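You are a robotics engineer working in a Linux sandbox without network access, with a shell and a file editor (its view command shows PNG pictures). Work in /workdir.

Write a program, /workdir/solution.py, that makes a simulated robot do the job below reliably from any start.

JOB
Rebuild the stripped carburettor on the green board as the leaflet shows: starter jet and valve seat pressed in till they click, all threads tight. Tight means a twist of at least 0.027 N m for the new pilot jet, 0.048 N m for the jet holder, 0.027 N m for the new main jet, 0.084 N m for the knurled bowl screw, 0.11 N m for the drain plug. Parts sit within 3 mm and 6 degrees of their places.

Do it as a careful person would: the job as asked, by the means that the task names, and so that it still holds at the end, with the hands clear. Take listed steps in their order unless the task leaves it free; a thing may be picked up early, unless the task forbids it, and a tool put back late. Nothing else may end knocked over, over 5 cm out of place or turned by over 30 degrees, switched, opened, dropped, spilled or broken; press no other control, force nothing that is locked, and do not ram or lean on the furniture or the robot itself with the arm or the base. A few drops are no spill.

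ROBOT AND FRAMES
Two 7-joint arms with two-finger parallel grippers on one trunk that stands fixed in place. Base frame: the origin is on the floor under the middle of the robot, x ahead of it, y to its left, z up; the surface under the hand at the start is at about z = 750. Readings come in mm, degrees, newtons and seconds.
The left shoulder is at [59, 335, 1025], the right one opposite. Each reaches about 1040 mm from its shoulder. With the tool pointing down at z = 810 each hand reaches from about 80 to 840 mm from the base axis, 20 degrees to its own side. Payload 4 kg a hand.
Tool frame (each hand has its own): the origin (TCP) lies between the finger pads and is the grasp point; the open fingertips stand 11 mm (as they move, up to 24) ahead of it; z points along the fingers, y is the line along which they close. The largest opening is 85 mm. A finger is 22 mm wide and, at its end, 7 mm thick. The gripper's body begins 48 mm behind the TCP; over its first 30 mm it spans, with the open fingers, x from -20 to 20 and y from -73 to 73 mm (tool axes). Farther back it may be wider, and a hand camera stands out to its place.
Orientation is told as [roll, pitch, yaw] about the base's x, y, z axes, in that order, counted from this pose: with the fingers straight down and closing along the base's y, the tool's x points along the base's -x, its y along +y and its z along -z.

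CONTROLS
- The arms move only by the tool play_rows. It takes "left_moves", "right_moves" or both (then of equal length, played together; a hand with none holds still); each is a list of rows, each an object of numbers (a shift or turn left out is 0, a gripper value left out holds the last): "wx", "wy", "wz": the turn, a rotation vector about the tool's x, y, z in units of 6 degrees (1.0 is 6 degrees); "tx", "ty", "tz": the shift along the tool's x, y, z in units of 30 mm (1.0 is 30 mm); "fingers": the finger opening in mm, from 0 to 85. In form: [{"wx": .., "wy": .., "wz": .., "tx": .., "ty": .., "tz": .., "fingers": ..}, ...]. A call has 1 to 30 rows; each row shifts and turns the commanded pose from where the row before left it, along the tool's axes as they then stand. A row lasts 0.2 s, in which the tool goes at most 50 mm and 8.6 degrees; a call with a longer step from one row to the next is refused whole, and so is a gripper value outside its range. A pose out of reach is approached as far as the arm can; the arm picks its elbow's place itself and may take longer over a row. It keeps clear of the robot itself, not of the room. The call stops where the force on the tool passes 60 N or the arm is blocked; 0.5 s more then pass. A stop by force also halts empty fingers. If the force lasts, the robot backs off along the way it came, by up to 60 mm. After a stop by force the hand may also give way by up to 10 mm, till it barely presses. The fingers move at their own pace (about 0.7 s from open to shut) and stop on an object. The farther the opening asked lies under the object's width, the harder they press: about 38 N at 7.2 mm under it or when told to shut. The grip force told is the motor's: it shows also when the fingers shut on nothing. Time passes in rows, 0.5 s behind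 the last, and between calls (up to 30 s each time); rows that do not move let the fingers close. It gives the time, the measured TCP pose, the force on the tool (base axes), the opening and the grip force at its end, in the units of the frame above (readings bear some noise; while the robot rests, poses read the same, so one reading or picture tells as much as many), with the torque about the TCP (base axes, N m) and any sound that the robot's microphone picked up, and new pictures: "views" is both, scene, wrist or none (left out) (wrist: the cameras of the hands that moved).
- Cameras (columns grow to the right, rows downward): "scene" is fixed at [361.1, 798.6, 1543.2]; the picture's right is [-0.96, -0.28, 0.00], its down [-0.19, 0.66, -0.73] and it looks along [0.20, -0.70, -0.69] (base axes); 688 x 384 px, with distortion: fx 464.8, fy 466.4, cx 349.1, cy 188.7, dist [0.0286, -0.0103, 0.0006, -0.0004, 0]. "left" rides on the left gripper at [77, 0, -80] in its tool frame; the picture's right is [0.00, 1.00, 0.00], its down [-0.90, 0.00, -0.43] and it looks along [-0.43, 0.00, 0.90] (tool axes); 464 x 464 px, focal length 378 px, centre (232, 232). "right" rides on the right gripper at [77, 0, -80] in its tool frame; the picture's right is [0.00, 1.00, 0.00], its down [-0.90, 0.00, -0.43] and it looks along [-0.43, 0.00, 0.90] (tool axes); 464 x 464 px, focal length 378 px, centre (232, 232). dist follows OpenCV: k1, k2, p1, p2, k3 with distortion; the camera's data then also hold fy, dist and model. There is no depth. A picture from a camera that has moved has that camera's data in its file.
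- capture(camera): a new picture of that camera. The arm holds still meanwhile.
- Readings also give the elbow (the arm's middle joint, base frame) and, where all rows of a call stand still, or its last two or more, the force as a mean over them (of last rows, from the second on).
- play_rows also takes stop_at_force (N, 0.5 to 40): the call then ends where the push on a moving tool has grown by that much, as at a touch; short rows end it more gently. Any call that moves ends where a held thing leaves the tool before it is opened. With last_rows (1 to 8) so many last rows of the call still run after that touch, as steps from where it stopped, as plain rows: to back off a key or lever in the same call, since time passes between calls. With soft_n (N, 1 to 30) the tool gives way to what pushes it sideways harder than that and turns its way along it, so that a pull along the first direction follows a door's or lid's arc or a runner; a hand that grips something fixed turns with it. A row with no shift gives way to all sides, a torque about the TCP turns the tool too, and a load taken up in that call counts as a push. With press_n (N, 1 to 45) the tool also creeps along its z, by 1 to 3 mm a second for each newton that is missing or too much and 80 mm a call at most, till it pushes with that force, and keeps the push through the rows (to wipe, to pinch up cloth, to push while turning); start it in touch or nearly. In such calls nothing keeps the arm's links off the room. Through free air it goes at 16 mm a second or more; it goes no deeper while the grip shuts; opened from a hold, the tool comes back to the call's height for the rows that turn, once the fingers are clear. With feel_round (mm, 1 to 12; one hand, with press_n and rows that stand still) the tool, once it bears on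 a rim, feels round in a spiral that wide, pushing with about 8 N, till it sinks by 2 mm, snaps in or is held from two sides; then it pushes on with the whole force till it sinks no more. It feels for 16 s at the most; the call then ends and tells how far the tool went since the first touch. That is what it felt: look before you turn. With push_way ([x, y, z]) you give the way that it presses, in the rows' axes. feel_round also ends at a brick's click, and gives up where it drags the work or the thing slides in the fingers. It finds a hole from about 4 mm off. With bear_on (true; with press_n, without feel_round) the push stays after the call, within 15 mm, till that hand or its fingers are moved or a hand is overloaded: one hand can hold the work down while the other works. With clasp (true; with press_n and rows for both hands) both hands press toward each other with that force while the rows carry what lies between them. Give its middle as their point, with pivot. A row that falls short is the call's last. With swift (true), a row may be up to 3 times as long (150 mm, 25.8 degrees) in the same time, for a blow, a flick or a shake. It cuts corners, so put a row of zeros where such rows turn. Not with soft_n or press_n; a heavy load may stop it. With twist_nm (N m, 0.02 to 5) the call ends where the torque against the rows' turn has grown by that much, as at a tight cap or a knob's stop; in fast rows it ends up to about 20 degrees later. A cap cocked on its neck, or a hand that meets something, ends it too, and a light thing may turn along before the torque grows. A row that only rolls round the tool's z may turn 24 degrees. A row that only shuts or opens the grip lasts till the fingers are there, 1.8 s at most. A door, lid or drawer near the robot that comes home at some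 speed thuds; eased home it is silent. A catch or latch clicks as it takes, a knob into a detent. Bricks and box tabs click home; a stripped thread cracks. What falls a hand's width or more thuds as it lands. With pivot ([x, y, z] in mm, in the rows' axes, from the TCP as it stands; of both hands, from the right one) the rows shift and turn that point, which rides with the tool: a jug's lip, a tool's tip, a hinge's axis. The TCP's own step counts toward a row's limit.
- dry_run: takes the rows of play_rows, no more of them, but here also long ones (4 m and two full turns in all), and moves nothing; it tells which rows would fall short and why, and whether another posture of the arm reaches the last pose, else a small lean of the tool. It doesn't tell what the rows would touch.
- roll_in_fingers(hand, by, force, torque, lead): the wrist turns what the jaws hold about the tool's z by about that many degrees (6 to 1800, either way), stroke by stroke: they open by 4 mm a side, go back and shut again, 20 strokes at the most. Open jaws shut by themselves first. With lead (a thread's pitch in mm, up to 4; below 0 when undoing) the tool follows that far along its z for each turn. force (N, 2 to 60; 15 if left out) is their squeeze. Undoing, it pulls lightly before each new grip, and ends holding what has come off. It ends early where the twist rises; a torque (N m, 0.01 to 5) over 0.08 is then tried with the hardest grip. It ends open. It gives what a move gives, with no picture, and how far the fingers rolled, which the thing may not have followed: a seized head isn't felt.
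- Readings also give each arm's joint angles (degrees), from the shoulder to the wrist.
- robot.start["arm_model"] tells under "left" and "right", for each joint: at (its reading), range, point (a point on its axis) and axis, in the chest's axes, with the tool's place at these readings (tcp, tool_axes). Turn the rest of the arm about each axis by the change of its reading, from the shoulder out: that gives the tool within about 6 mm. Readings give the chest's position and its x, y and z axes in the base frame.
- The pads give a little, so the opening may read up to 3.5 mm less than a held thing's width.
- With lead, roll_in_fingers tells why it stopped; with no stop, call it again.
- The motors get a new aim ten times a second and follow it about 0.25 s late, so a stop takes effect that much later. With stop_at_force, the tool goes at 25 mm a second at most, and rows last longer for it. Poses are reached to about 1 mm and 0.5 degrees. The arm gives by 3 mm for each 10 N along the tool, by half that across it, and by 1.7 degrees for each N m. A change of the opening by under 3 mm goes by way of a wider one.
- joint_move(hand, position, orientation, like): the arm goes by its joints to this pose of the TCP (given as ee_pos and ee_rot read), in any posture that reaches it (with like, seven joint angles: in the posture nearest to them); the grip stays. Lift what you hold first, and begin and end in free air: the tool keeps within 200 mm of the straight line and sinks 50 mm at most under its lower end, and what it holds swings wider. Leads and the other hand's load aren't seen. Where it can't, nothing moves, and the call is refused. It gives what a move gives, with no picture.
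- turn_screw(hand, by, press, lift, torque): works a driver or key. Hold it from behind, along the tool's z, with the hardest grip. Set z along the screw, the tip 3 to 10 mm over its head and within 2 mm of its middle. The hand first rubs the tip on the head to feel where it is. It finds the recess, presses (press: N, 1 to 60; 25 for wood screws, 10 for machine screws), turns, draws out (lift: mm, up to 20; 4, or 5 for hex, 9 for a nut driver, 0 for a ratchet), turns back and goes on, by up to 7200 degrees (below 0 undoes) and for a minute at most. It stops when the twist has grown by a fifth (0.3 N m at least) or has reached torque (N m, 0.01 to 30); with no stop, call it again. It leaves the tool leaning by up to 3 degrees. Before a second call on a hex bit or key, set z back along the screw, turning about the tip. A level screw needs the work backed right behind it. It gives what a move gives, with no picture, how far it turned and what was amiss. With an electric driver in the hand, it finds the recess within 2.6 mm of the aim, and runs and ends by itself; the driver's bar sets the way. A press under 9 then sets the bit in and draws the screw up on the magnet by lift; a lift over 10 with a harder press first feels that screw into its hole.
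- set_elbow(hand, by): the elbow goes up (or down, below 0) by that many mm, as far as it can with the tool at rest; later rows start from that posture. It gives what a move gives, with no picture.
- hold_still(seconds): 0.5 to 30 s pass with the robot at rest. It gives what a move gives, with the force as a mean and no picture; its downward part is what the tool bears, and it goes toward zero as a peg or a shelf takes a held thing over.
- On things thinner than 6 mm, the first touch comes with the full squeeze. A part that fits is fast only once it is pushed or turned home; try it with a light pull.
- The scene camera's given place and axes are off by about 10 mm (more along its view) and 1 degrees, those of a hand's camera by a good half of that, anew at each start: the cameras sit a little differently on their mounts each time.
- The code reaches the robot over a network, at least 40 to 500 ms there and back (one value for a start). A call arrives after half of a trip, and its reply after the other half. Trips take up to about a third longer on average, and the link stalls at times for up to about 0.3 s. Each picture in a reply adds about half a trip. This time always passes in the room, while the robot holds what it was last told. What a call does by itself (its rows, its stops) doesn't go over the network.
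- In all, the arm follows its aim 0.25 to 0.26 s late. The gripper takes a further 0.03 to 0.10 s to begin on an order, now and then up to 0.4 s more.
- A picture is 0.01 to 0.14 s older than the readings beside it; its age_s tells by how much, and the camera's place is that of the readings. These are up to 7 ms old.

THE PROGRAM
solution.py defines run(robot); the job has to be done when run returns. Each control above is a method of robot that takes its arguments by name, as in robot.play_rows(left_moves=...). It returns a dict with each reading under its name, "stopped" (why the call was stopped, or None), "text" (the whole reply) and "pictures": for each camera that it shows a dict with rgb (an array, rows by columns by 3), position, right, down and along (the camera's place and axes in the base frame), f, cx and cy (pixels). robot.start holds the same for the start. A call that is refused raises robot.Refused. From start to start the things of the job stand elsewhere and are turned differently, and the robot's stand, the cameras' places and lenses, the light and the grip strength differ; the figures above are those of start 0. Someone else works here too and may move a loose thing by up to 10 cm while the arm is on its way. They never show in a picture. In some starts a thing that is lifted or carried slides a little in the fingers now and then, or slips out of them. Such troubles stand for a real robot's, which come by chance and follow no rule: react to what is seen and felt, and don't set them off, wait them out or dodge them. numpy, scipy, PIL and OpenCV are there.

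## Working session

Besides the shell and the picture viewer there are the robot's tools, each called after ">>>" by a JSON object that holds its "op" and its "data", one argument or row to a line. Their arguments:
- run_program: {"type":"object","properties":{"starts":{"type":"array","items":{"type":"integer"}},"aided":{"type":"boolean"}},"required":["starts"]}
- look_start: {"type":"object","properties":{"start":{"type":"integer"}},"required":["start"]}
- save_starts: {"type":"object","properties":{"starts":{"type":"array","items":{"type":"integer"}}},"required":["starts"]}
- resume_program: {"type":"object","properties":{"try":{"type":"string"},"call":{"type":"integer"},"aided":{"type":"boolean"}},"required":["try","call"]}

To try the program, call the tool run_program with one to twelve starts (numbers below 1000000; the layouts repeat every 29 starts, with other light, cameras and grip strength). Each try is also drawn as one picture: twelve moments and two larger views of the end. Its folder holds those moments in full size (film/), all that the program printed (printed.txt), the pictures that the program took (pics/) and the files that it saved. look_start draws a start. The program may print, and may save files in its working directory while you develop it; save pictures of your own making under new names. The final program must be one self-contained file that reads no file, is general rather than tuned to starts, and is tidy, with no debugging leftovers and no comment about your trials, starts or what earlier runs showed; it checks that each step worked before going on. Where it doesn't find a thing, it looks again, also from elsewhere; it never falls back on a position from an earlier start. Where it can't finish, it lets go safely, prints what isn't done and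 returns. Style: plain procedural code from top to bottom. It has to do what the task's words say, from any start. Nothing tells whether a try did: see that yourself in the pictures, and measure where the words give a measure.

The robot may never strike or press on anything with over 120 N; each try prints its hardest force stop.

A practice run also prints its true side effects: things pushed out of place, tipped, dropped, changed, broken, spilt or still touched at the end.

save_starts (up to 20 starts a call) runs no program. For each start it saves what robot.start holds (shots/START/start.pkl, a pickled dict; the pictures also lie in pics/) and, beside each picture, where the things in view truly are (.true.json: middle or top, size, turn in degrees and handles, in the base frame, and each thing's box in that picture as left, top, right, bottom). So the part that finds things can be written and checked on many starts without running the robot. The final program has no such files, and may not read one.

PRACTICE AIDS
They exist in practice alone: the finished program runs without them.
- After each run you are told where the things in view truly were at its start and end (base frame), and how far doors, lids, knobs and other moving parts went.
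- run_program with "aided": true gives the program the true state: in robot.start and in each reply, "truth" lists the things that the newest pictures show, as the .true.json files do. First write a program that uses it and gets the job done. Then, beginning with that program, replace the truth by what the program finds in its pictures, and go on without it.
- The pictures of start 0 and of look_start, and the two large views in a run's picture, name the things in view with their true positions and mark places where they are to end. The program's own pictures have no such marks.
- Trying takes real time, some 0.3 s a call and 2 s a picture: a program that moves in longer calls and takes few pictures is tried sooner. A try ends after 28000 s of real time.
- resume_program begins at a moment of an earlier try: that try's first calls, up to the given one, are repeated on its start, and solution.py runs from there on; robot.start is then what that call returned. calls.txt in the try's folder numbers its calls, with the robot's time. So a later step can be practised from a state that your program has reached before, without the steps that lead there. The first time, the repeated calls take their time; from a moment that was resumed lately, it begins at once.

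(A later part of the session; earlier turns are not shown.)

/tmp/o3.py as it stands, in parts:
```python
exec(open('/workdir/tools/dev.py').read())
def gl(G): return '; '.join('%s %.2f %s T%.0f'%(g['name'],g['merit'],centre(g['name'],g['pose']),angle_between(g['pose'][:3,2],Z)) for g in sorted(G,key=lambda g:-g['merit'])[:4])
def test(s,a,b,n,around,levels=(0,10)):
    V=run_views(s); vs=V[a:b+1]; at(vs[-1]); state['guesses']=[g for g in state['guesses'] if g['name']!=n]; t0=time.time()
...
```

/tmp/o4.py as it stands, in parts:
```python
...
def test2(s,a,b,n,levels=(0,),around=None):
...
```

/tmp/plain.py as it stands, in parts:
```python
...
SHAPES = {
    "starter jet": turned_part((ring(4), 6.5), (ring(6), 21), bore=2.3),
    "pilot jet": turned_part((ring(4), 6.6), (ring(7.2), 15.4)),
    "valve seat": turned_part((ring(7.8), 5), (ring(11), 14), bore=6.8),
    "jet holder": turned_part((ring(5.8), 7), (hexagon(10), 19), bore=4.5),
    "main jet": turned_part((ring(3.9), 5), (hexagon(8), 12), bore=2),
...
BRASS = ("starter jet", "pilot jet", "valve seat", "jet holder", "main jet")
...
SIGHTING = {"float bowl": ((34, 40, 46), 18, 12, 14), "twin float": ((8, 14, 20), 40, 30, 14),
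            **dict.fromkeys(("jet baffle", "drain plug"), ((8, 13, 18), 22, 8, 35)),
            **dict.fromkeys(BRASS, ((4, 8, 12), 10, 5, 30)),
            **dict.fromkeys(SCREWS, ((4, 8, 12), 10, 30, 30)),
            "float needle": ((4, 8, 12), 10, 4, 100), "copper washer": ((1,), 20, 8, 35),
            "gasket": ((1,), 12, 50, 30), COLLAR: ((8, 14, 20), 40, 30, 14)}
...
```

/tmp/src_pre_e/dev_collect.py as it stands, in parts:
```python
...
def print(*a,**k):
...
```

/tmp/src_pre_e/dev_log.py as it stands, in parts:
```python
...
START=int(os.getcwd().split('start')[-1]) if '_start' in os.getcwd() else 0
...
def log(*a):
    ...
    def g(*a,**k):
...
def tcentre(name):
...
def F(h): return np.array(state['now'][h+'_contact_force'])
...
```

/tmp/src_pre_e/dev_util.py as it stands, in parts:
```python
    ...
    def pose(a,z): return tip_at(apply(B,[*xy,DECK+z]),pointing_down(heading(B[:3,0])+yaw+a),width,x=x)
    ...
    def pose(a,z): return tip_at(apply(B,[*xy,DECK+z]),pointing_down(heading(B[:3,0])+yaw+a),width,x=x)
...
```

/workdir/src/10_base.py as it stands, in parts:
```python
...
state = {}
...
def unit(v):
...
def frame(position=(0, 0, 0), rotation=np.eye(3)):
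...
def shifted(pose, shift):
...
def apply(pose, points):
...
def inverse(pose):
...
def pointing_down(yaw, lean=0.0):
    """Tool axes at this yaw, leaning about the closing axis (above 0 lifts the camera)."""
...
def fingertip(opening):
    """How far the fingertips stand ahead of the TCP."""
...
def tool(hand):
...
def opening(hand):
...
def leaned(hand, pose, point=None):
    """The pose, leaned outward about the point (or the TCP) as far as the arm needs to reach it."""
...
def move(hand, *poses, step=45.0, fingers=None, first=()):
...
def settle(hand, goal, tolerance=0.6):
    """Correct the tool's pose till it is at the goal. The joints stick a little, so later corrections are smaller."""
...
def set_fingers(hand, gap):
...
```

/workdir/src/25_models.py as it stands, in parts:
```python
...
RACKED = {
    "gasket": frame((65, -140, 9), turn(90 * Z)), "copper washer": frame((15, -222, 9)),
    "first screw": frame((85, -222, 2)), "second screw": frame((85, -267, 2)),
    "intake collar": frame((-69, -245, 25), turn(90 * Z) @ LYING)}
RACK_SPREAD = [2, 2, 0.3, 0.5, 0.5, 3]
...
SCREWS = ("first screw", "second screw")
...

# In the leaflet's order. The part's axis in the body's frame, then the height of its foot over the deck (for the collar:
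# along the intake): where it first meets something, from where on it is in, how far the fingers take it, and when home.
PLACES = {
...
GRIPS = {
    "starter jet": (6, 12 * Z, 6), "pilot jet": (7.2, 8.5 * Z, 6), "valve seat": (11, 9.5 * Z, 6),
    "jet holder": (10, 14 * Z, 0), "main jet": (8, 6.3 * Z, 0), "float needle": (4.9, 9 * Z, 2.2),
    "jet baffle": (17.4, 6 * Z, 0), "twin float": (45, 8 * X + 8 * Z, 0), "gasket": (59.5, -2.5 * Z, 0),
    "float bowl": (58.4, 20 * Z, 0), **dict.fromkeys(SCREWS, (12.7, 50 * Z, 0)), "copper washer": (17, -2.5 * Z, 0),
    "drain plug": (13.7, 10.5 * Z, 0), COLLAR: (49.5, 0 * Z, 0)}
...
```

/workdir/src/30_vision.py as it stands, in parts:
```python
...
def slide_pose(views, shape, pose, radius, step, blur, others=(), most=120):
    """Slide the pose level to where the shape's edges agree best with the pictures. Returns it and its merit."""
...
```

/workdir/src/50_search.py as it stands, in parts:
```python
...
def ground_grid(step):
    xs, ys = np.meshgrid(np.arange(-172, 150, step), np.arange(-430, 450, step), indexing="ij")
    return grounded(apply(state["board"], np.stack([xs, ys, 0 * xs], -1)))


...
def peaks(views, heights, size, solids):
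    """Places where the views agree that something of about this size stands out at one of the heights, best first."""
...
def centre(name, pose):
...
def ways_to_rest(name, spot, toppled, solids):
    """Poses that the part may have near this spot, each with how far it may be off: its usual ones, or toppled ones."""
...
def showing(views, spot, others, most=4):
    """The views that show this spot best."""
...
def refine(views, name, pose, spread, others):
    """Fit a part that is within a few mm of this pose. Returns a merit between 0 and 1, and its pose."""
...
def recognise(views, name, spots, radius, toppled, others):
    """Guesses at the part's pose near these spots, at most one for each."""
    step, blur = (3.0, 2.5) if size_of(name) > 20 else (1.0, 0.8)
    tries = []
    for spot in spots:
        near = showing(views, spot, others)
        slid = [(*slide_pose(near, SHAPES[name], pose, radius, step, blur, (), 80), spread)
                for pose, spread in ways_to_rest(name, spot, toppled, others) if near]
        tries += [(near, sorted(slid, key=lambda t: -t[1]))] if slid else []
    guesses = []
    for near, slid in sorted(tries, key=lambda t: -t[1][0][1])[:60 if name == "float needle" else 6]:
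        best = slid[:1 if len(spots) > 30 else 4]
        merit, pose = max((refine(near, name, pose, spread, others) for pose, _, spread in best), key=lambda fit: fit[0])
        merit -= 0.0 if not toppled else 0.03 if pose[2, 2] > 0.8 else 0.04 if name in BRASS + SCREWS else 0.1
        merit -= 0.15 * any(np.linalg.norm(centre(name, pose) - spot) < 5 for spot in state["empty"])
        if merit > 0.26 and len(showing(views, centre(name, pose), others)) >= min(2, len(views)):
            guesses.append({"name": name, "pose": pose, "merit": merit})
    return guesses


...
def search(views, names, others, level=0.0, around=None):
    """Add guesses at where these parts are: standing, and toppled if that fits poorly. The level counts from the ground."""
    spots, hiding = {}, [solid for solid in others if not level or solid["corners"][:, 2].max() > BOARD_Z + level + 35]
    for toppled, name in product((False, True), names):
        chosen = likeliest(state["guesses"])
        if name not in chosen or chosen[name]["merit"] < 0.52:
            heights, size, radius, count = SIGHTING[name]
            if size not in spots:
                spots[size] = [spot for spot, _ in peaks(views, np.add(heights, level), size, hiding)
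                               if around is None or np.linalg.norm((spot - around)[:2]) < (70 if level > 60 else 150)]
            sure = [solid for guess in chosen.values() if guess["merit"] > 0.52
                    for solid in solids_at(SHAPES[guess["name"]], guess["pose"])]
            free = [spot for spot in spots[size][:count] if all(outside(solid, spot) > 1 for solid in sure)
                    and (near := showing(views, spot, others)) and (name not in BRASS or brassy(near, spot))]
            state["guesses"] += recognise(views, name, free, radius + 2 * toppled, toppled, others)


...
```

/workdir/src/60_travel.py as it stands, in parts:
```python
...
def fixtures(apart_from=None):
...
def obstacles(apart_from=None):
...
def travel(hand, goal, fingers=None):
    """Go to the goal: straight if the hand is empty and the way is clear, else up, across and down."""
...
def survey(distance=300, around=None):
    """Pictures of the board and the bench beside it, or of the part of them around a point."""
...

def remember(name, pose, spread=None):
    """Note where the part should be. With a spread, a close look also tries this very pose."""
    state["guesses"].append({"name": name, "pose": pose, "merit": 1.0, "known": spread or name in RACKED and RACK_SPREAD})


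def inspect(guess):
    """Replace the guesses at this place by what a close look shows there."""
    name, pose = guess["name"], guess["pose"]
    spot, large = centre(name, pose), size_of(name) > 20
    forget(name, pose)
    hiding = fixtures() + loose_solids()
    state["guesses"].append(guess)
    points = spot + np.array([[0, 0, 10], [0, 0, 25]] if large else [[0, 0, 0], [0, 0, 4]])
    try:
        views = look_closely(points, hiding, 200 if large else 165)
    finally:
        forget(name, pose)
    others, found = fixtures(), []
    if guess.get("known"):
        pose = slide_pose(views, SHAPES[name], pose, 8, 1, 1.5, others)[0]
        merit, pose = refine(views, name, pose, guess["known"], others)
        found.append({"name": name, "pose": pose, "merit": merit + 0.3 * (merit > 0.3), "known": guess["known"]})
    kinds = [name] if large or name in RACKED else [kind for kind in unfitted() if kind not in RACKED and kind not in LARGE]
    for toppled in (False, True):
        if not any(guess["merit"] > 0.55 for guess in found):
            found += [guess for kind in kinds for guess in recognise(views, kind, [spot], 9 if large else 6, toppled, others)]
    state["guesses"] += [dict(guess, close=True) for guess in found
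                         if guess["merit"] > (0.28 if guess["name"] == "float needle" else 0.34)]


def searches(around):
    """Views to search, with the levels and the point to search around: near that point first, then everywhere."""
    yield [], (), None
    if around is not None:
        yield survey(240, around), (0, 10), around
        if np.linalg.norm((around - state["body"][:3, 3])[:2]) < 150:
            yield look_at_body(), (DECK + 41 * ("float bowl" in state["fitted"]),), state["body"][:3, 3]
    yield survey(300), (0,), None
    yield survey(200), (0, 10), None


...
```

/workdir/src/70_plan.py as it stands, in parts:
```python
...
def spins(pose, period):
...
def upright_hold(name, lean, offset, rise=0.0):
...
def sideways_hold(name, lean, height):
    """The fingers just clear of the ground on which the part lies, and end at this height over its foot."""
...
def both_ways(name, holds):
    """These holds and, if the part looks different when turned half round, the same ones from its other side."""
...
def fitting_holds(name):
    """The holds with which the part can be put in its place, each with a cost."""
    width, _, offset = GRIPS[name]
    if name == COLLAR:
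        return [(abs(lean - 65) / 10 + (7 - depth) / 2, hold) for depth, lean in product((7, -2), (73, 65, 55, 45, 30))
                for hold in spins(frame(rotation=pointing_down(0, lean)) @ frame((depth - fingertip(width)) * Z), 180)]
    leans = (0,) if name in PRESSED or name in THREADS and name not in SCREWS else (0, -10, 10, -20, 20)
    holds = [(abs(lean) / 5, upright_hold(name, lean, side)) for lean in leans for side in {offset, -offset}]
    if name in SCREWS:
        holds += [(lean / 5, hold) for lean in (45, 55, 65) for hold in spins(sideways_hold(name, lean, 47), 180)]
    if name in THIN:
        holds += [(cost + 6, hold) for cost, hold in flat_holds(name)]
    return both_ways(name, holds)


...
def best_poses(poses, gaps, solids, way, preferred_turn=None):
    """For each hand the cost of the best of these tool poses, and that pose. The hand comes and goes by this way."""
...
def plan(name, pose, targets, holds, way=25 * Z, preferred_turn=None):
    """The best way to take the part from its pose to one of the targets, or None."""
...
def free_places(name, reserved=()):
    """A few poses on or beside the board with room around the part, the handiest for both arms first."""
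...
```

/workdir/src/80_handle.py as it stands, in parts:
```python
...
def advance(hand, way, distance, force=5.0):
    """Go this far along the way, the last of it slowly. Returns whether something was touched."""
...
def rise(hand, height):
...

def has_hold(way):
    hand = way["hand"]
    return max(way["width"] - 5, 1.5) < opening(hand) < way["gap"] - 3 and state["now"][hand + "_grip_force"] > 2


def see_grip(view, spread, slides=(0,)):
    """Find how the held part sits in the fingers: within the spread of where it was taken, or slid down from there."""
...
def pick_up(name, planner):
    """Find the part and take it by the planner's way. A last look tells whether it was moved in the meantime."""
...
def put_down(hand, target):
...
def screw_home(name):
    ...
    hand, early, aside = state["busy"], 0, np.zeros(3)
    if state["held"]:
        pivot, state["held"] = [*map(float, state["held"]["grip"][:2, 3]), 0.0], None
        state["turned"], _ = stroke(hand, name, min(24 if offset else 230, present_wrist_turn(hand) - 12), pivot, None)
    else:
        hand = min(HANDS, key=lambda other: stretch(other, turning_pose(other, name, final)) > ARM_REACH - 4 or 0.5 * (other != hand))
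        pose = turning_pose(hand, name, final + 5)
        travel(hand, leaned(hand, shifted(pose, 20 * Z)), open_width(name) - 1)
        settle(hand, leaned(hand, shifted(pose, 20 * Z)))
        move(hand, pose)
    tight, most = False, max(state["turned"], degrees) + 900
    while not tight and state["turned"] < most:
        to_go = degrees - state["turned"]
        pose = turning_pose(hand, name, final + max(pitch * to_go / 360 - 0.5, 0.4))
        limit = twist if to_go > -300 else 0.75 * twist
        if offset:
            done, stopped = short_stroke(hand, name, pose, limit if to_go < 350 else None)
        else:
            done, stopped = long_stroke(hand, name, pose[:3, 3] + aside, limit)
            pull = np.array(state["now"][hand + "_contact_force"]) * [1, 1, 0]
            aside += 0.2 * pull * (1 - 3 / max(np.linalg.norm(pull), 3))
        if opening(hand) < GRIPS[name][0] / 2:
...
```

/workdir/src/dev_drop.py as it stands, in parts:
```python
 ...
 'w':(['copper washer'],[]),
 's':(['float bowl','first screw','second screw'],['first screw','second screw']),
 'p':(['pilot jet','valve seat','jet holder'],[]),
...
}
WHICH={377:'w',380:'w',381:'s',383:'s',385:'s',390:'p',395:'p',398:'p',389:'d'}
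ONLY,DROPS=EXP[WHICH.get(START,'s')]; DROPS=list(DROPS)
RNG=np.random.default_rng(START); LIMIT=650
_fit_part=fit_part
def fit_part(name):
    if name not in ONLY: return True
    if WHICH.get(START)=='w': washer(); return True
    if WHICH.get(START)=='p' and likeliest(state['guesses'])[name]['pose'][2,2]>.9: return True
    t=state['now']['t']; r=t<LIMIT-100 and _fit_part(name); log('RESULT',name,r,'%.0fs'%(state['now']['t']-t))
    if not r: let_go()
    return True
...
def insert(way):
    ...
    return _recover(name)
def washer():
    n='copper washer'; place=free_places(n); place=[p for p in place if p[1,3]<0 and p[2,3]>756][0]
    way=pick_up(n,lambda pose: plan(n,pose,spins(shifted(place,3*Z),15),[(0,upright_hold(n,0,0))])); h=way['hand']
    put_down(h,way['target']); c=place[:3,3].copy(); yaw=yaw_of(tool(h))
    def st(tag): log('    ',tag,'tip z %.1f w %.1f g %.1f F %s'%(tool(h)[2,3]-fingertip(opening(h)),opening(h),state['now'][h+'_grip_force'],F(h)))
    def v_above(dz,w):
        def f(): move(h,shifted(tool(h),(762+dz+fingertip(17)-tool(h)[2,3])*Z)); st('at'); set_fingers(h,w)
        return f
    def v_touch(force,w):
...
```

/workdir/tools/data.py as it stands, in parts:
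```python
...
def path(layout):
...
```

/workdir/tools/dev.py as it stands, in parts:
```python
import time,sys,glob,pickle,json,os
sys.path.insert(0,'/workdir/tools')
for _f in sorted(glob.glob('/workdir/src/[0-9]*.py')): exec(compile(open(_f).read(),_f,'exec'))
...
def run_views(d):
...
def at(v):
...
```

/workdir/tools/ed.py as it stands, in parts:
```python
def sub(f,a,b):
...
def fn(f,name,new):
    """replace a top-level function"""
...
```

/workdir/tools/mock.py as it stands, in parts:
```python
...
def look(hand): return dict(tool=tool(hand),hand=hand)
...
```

View /tmp/a.png

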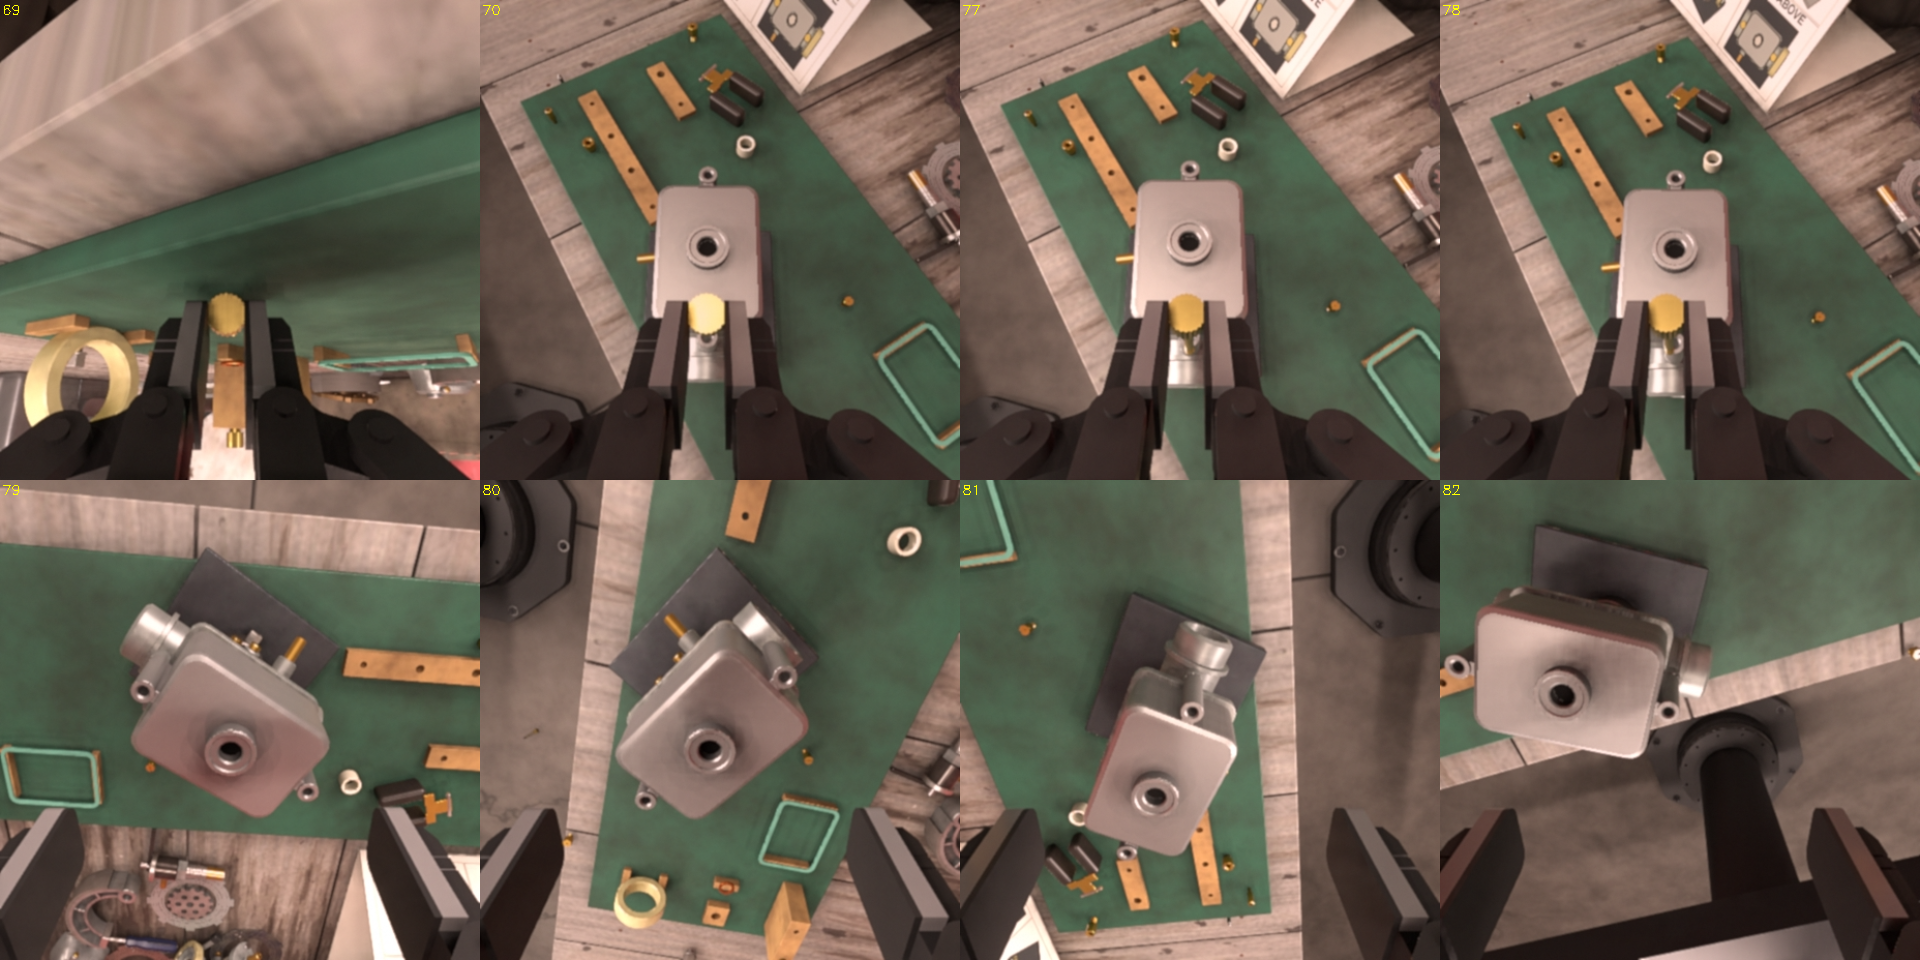

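```bash
cd /workdir && cat > /tmp/e6.py <<'EOF'
import sys; sys.path.insert(0,'/workdir/tools')
from ed import *
sub('70_plan.py','spins(sideways_hold(name, lean, 47), 180)','spins(sideways_hold(name, lean, 37), 180)')
fn('80_handle.py','has_hold','''
def has_hold(way):
    """Whether the fingers squeeze something as wide as the part. A slim part may also be held by its shank."""
    least = way["width"] - 5 if way["width"] > 15 else 1.5
    return least < opening(way["hand"]) < way["gap"] - 3 and state["now"][way["hand"] + "_grip_force"] > 2
''')
fn('60_travel.py','remember','''
def remember(name, pose, spread=None):
    """Note where the part should be. With a spread, or on its rack, a close look also tries this very pose."""
    if name in RACKED and np.linalg.norm((pose - state["board"] @ RACKED[name])[:3, 3]) < 8:
        spread = RACK_SPREAD
    state["guesses"].append({"name": name, "pose": pose, "merit": 1.0, "known": spread})
''')
sub('50_search.py','0.15 * any(np.linalg.norm(centre(name, pose) - spot) < 5 for spot in state["empty"])','0.06 * min(sum(np.linalg.norm(centre(name, pose) - spot) < 5 for spot in state["empty"]), 3)')
sub('60_travel.py','''    state["guesses"] += [dict(guess, close=True) for guess in found
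                         if guess["merit"] > (0.28 if guess["name"] == "float needle" else 0.34)]''','''    state["guesses"] += [dict(guess, close=True) for guess in found if guess["merit"] > LEAST_MERIT.get(guess["name"], 0.34)]''')
sub('25_models.py','''
# In the leaflet's order.''','''LEAST_MERIT = {"float needle": 0.28, **dict.fromkeys(SCREWS, 0.43)}

# In the leaflet's order.''')
sub('50_search.py','np.arange(-430, 450, step)','np.arange(-600, 600, step)')
sub('50_search.py','''                spots[size] = [spot for spot, _ in peaks(views, np.add(heights, level), size, hiding)
                               if around is None or np.linalg.norm((spot - around)[:2]) < (70 if level > 60 else 150)]
''','''                spots[size] = [spot for spot, _ in peaks(views, np.add(heights, level), size, hiding) if wanted(spot)]
''')
sub('50_search.py','''    spots, hiding = {}, [''','''    def wanted(spot):
        if around is None:
            return -430 < apply(inverse(state["board"]), spot)[1] < 450
        return np.linalg.norm((spot - around)[:2]) < (70 if level > 60 else 160)

    spots, hiding = {}, [''')
sub('60_travel.py','''    yield survey(300), (0,), None
''','''    views = survey(300)
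    for point in (None, *apply(state["board"], [(-40, -540, 0), (-40, 540, 0)])):
        yield views, (0,), point
''')
sub('80_handle.py','''        settle(hand, leaned(hand, shifted(pose, 20 * Z)))
        move(hand, pose)
''','''        settle(hand, leaned(hand, shifted(pose, 20 * Z)))
        if advance(hand, -Z, 19, 5):
            rise(hand, 25)
            return False
        move(hand, pose)
''')
EOF
python3 /tmp/e6.py; python3 - <<'EOF'
s=open('/workdir/src/dev_drop.py').read()
s=s[:s.index('def washer():')]
s=s.replace("WHICH={377:'w',380:'w',381:'s',383:'s',385:'s',390:'p',395:'p',398:'p',389:'d'}","WHICH={406:'w',409:'w',410:'w',407:'g'}")
s=s.replace(" 'p':("," 'g':(['gasket'],[]),\n 'p':(").replace("if WHICH.get(START)=='w': washer(); return True","if WHICH.get(START,'s') in 'wg': washer(name); return True")
s=s.replace("'s':(['float bowl','first screw','second screw']","'s':(['gasket','float bowl','first screw','second screw']").replace('LIMIT=650','LIMIT=620')
s+='''def washer(n):
    W=GRIPS[n][0]; place=[p for p in free_places(n) if p[1,3]<0 and p[2,3]>756][0]
    way=pick_up(n,lambda pose: plan(n,pose,spins(shifted(place,3*Z),15 if W<20 else 180),both_ways(n,[(0,upright_hold(n,0,0))]))); h=way['hand']
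    put_down(h,way['target']); pose=shifted(way['target'],(762-way['target'][2,3])*Z); state['guesses']=[g for g in state['guesses'] if g['name']!=n]
    def st(tag): return '%s z %.1f w %.1f g %.1f Fz %.1f;'%(tag,apply(tool(h),[(x,0,fingertip(opening(h))) for x in(-11,11)])[:,2].min(),opening(h),state['now'][h+'_grip_force'],F(h)[2])
    tests=[(0,0,1),(0,0,2),(0,0,3),(15,2.5,2),(15,2.5,4.5),(30,1,2),(30,1,4.5),(45,0,2),(45,0,4.5),(57,-.5,2),(57,-.5,4.5),(-15,2.5,2),(-30,1,4.5)]
    if n=='gasket': tests=[(0,0,2),(0,0,4.5),(0,0,50),(15,5,2),(15,5,4.5),(30,5,4.5),(45,0,4.5),(45,0,50)]
    tests=tests[START%5:]+tests+tests
    for lean,u,sq in tests:
        try:
            if state['now']['t']>LIMIT-60: break
            axes=pointing_down(0,lean); low=-11*np.sign(lean); way_u=unit(axes[:,0]*[1,1,0])*np.sign(low)
            hold=frame(u*way_u*(lean!=0)+2*Z-axes@[low,0,fingertip(W)] if lean else (2+fingertip(W))*Z,axes)
            b=best_poses([p@hold for p in spins(pose,15 if W<20 else 180)],(W+7,),obstacles(n),25*Z)
            if h not in b: log('no pose',lean); continue
            goal=b[h][1]; travel(h,shifted(goal,25*Z),W+7); settle(h,shifted(goal,25*Z)); v=look(h); t=tcentre(n)
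            if t[0][2]>765: log('gone',t); break
            m,p2=refine([v],n,frame([*t[0][:2],762],pose[:3,:3]),[1,1,.1,.1,.1,3 if W>20 else .1],[])
            goal=p2@inverse(pose)@goal; pose=p2
            move(h,goal); settle(h,goal); advance(h,-Z,6,2); a=st('touch'); set_fingers(h,W+3.5); set_fingers(h,W-sq); a+=st(' shut')
            rise(h,20); a+=st(' lifted'); look(h); t=tcentre(n); log('TEST',(lean,u,sq),'%.2f'%m,a,t[:2],'GOT' if t[0][2]>770 else 'MISSED')
            if t[0][2]>770:
                move(h,shifted(goal,-1*Z)); set_fingers(h,W+7); rise(h,25)
        except Trouble as e: log('trouble',(lean,u,sq),e)
'''
open('/workdir/src/dev_drop.py','w').write(s)
EOF
./mk dev_log dev_drop; export OMP_NUM_THREADS=1 OPENBLAS_NUM_THREADS=1; cat > /tmp/o5.py <<'EOF'
exec(open('/tmp/o4.py').read().split("\nif __name__")[0])
V=run_views('031_start389'); at(V[65]); test2(389,50,65,'drain plug',(0,),apply(state['board'],(-40,-540,0))); test2(389,50,65,'drain plug',(0,),apply(state['board'],(-40,540,0)))
test2(389,44,49,'drain plug',(0,),[624,-292,900])
EOF
python3 /tmp/o5.py
```

```text
389 50 65  3s
389 50 65  2s
389 44 49  4s
```

View /workdir/start0/pics/000_scene.png

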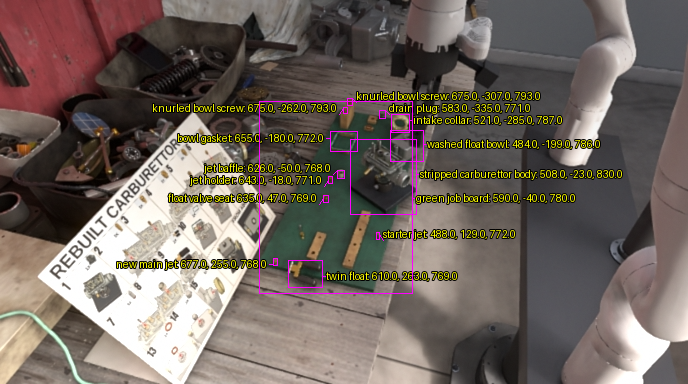

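```bash
cd /workdir && export OMP_NUM_THREADS=1; python3 /tmp/v.py 90 389:44:65:[626,-466,758]; cat /tmp/v.py | cut -c1-200
```

```text
exec(open('/workdir/tools/dev.py').read())
# v.py half  START:first:last:[x,y,z] ...  -> one row of four best views each
half=int(sys.argv[1]); rows=[]
for a in sys.argv[2:]:
    s,i0,i1,pt=a.split(':'); V=run_views(int(s) if s.isdigit() else s); c=np.array(eval(pt),float); sc=[]
    for i in range(int(i0),min(int(i1)+1,len(V))):
        v=at(V[i])
        if showing([v],c,[]): sc.append((np.linalg.norm(camera(v)[:3,3]-c),i))
    ims=[draw(at(V[i]),[],c,half=half,s=200/half,text=str(i)) for _,i in sorted(sc)[:4]]
    rows.append(np.hstack(ims+[np.zeros((400,400,3),np.uint8)]*(4-len(ims))))
cv2.imwrite('/tmp/a.png',np.vstack(rows))
```

View /tmp/a.png

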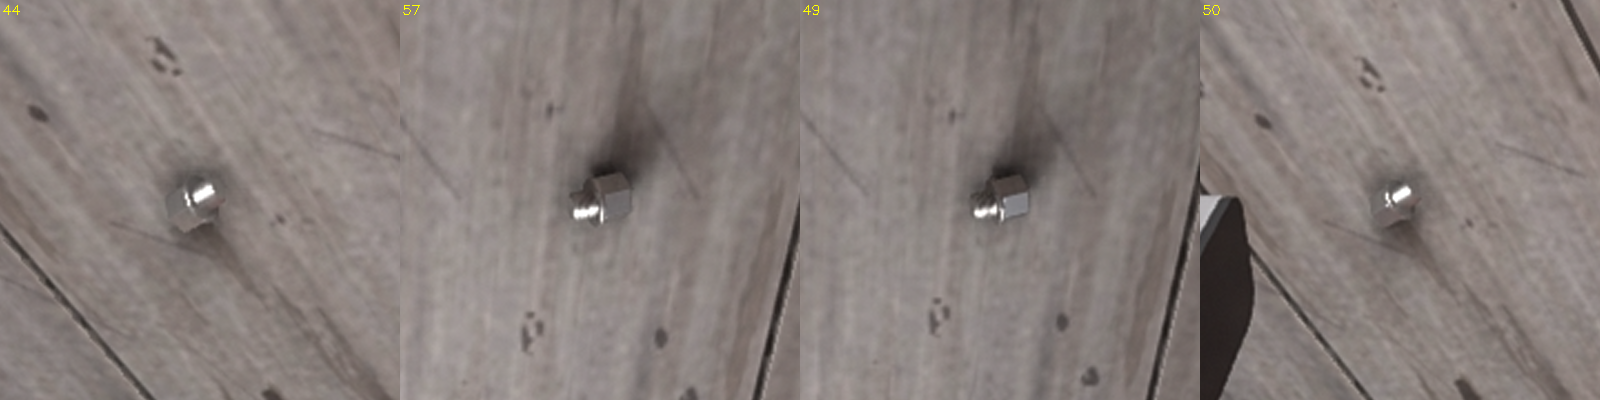

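```bash
cd /workdir && export OMP_NUM_THREADS=1; cat > /tmp/o6.py <<'EOF'
exec(open('/tmp/o3.py').read().split("if __name__")[0])
V=run_views('031_start389'); c=np.array([626,-466,758.]); n='drain plug'
for a,b in ((44,49),(50,65),(68,87)):
    vs=V[a:b+1]; at(vs[-1]); P=peaks(vs,SIGHTING[n][0],22,fixtures())
    print([(i,p,round(s,3)) for i,(p,s) in enumerate(P) if np.linalg.norm((p-c)[:2])<15],len(P), len(showing(vs,c,fixtures())))
    near=showing(vs,c,fixtures())
    if near:
        R=[]
        for pose,spread in ways_to_rest(n,c,True,fixtures()):
            p,m=slide_pose(near,SHAPES[n],pose,10,1,.8,(),80); R.append((m,p,spread))
        for m,p,sp in sorted(R,key=lambda r:-r[0])[:3]:
            m2,p2=refine(near,n,p,sp,[]); print('%.2f %.2f'%(m,m2),centre(n,p2),p2[:3,2])
EOF
python3 /tmp/o6.py
```

```text
[(5, array([ 623.77, -463.43,  758.  ]), np.float32(0.06))] 49 2
0.20 0.26 [ 632.19 -468.11  759.04] [ 0.01 -0.01 -1.  ]
0.20 0.23 [ 633.64 -473.24  757.9 ] [ 0.63  0.76 -0.13]
0.19 0.27 [ 631.93 -468.24  759.02] [ 0. -0. -1.]
[(29, array([ 623.77, -463.43,  758.  ]), np.float32(0.063))] 110 3
0.22 0.31 [ 632.09 -467.53  759.09] [-0.03 -0.02 -1.  ]
0.20 0.30 [ 632.06 -467.36  759.1 ] [-0.03 -0.01 -1.  ]
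0.19 0.29 [ 631.92 -467.44  759.08] [-0.04 -0.02 -1.  ]
[(19, array([ 623.77, -463.43,  758.  ]), np.float32(0.056))] 86 2
0.23 0.37 [ 626.12 -465.57  758.14] [ 0.27 -0.96 -0.11]
0.19 0.21 [ 633.17 -466.02  758.98] [ 0.01  0.   -1.  ]
0.19 0.21 [ 633.12 -466.15  758.99] [ 0.01  0.   -1.  ]
```

```bash
cd /workdir && cat > /tmp/e7.py <<'EOF'
import sys; sys.path.insert(0,'/workdir/tools')
from ed import *
sub('50_search.py','else 0.04 if name in BRASS + SCREWS else 0.1','else 0.1 if name in ("float needle", "jet baffle") else 0.04')
sub('60_travel.py','''    views = survey(300)
    for point in (None, *apply(state["board"], [(-40, -540, 0), (-40, 540, 0)])):
        yield views, (0,), point
    yield survey(200), (0, 10), None
''','''    for distance, levels in ((300, (0,)), (200, (0, 10))):
        views = survey(distance)
        yield views, levels, None
        for bench_end in apply(state["board"], [(-40, -540, 0), (-40, 540, 0)]):
            yield views, (0,), bench_end
''')
EOF
python3 /tmp/e7.py; ./mk dev_log dev_drop
```

```text
(no output)
```

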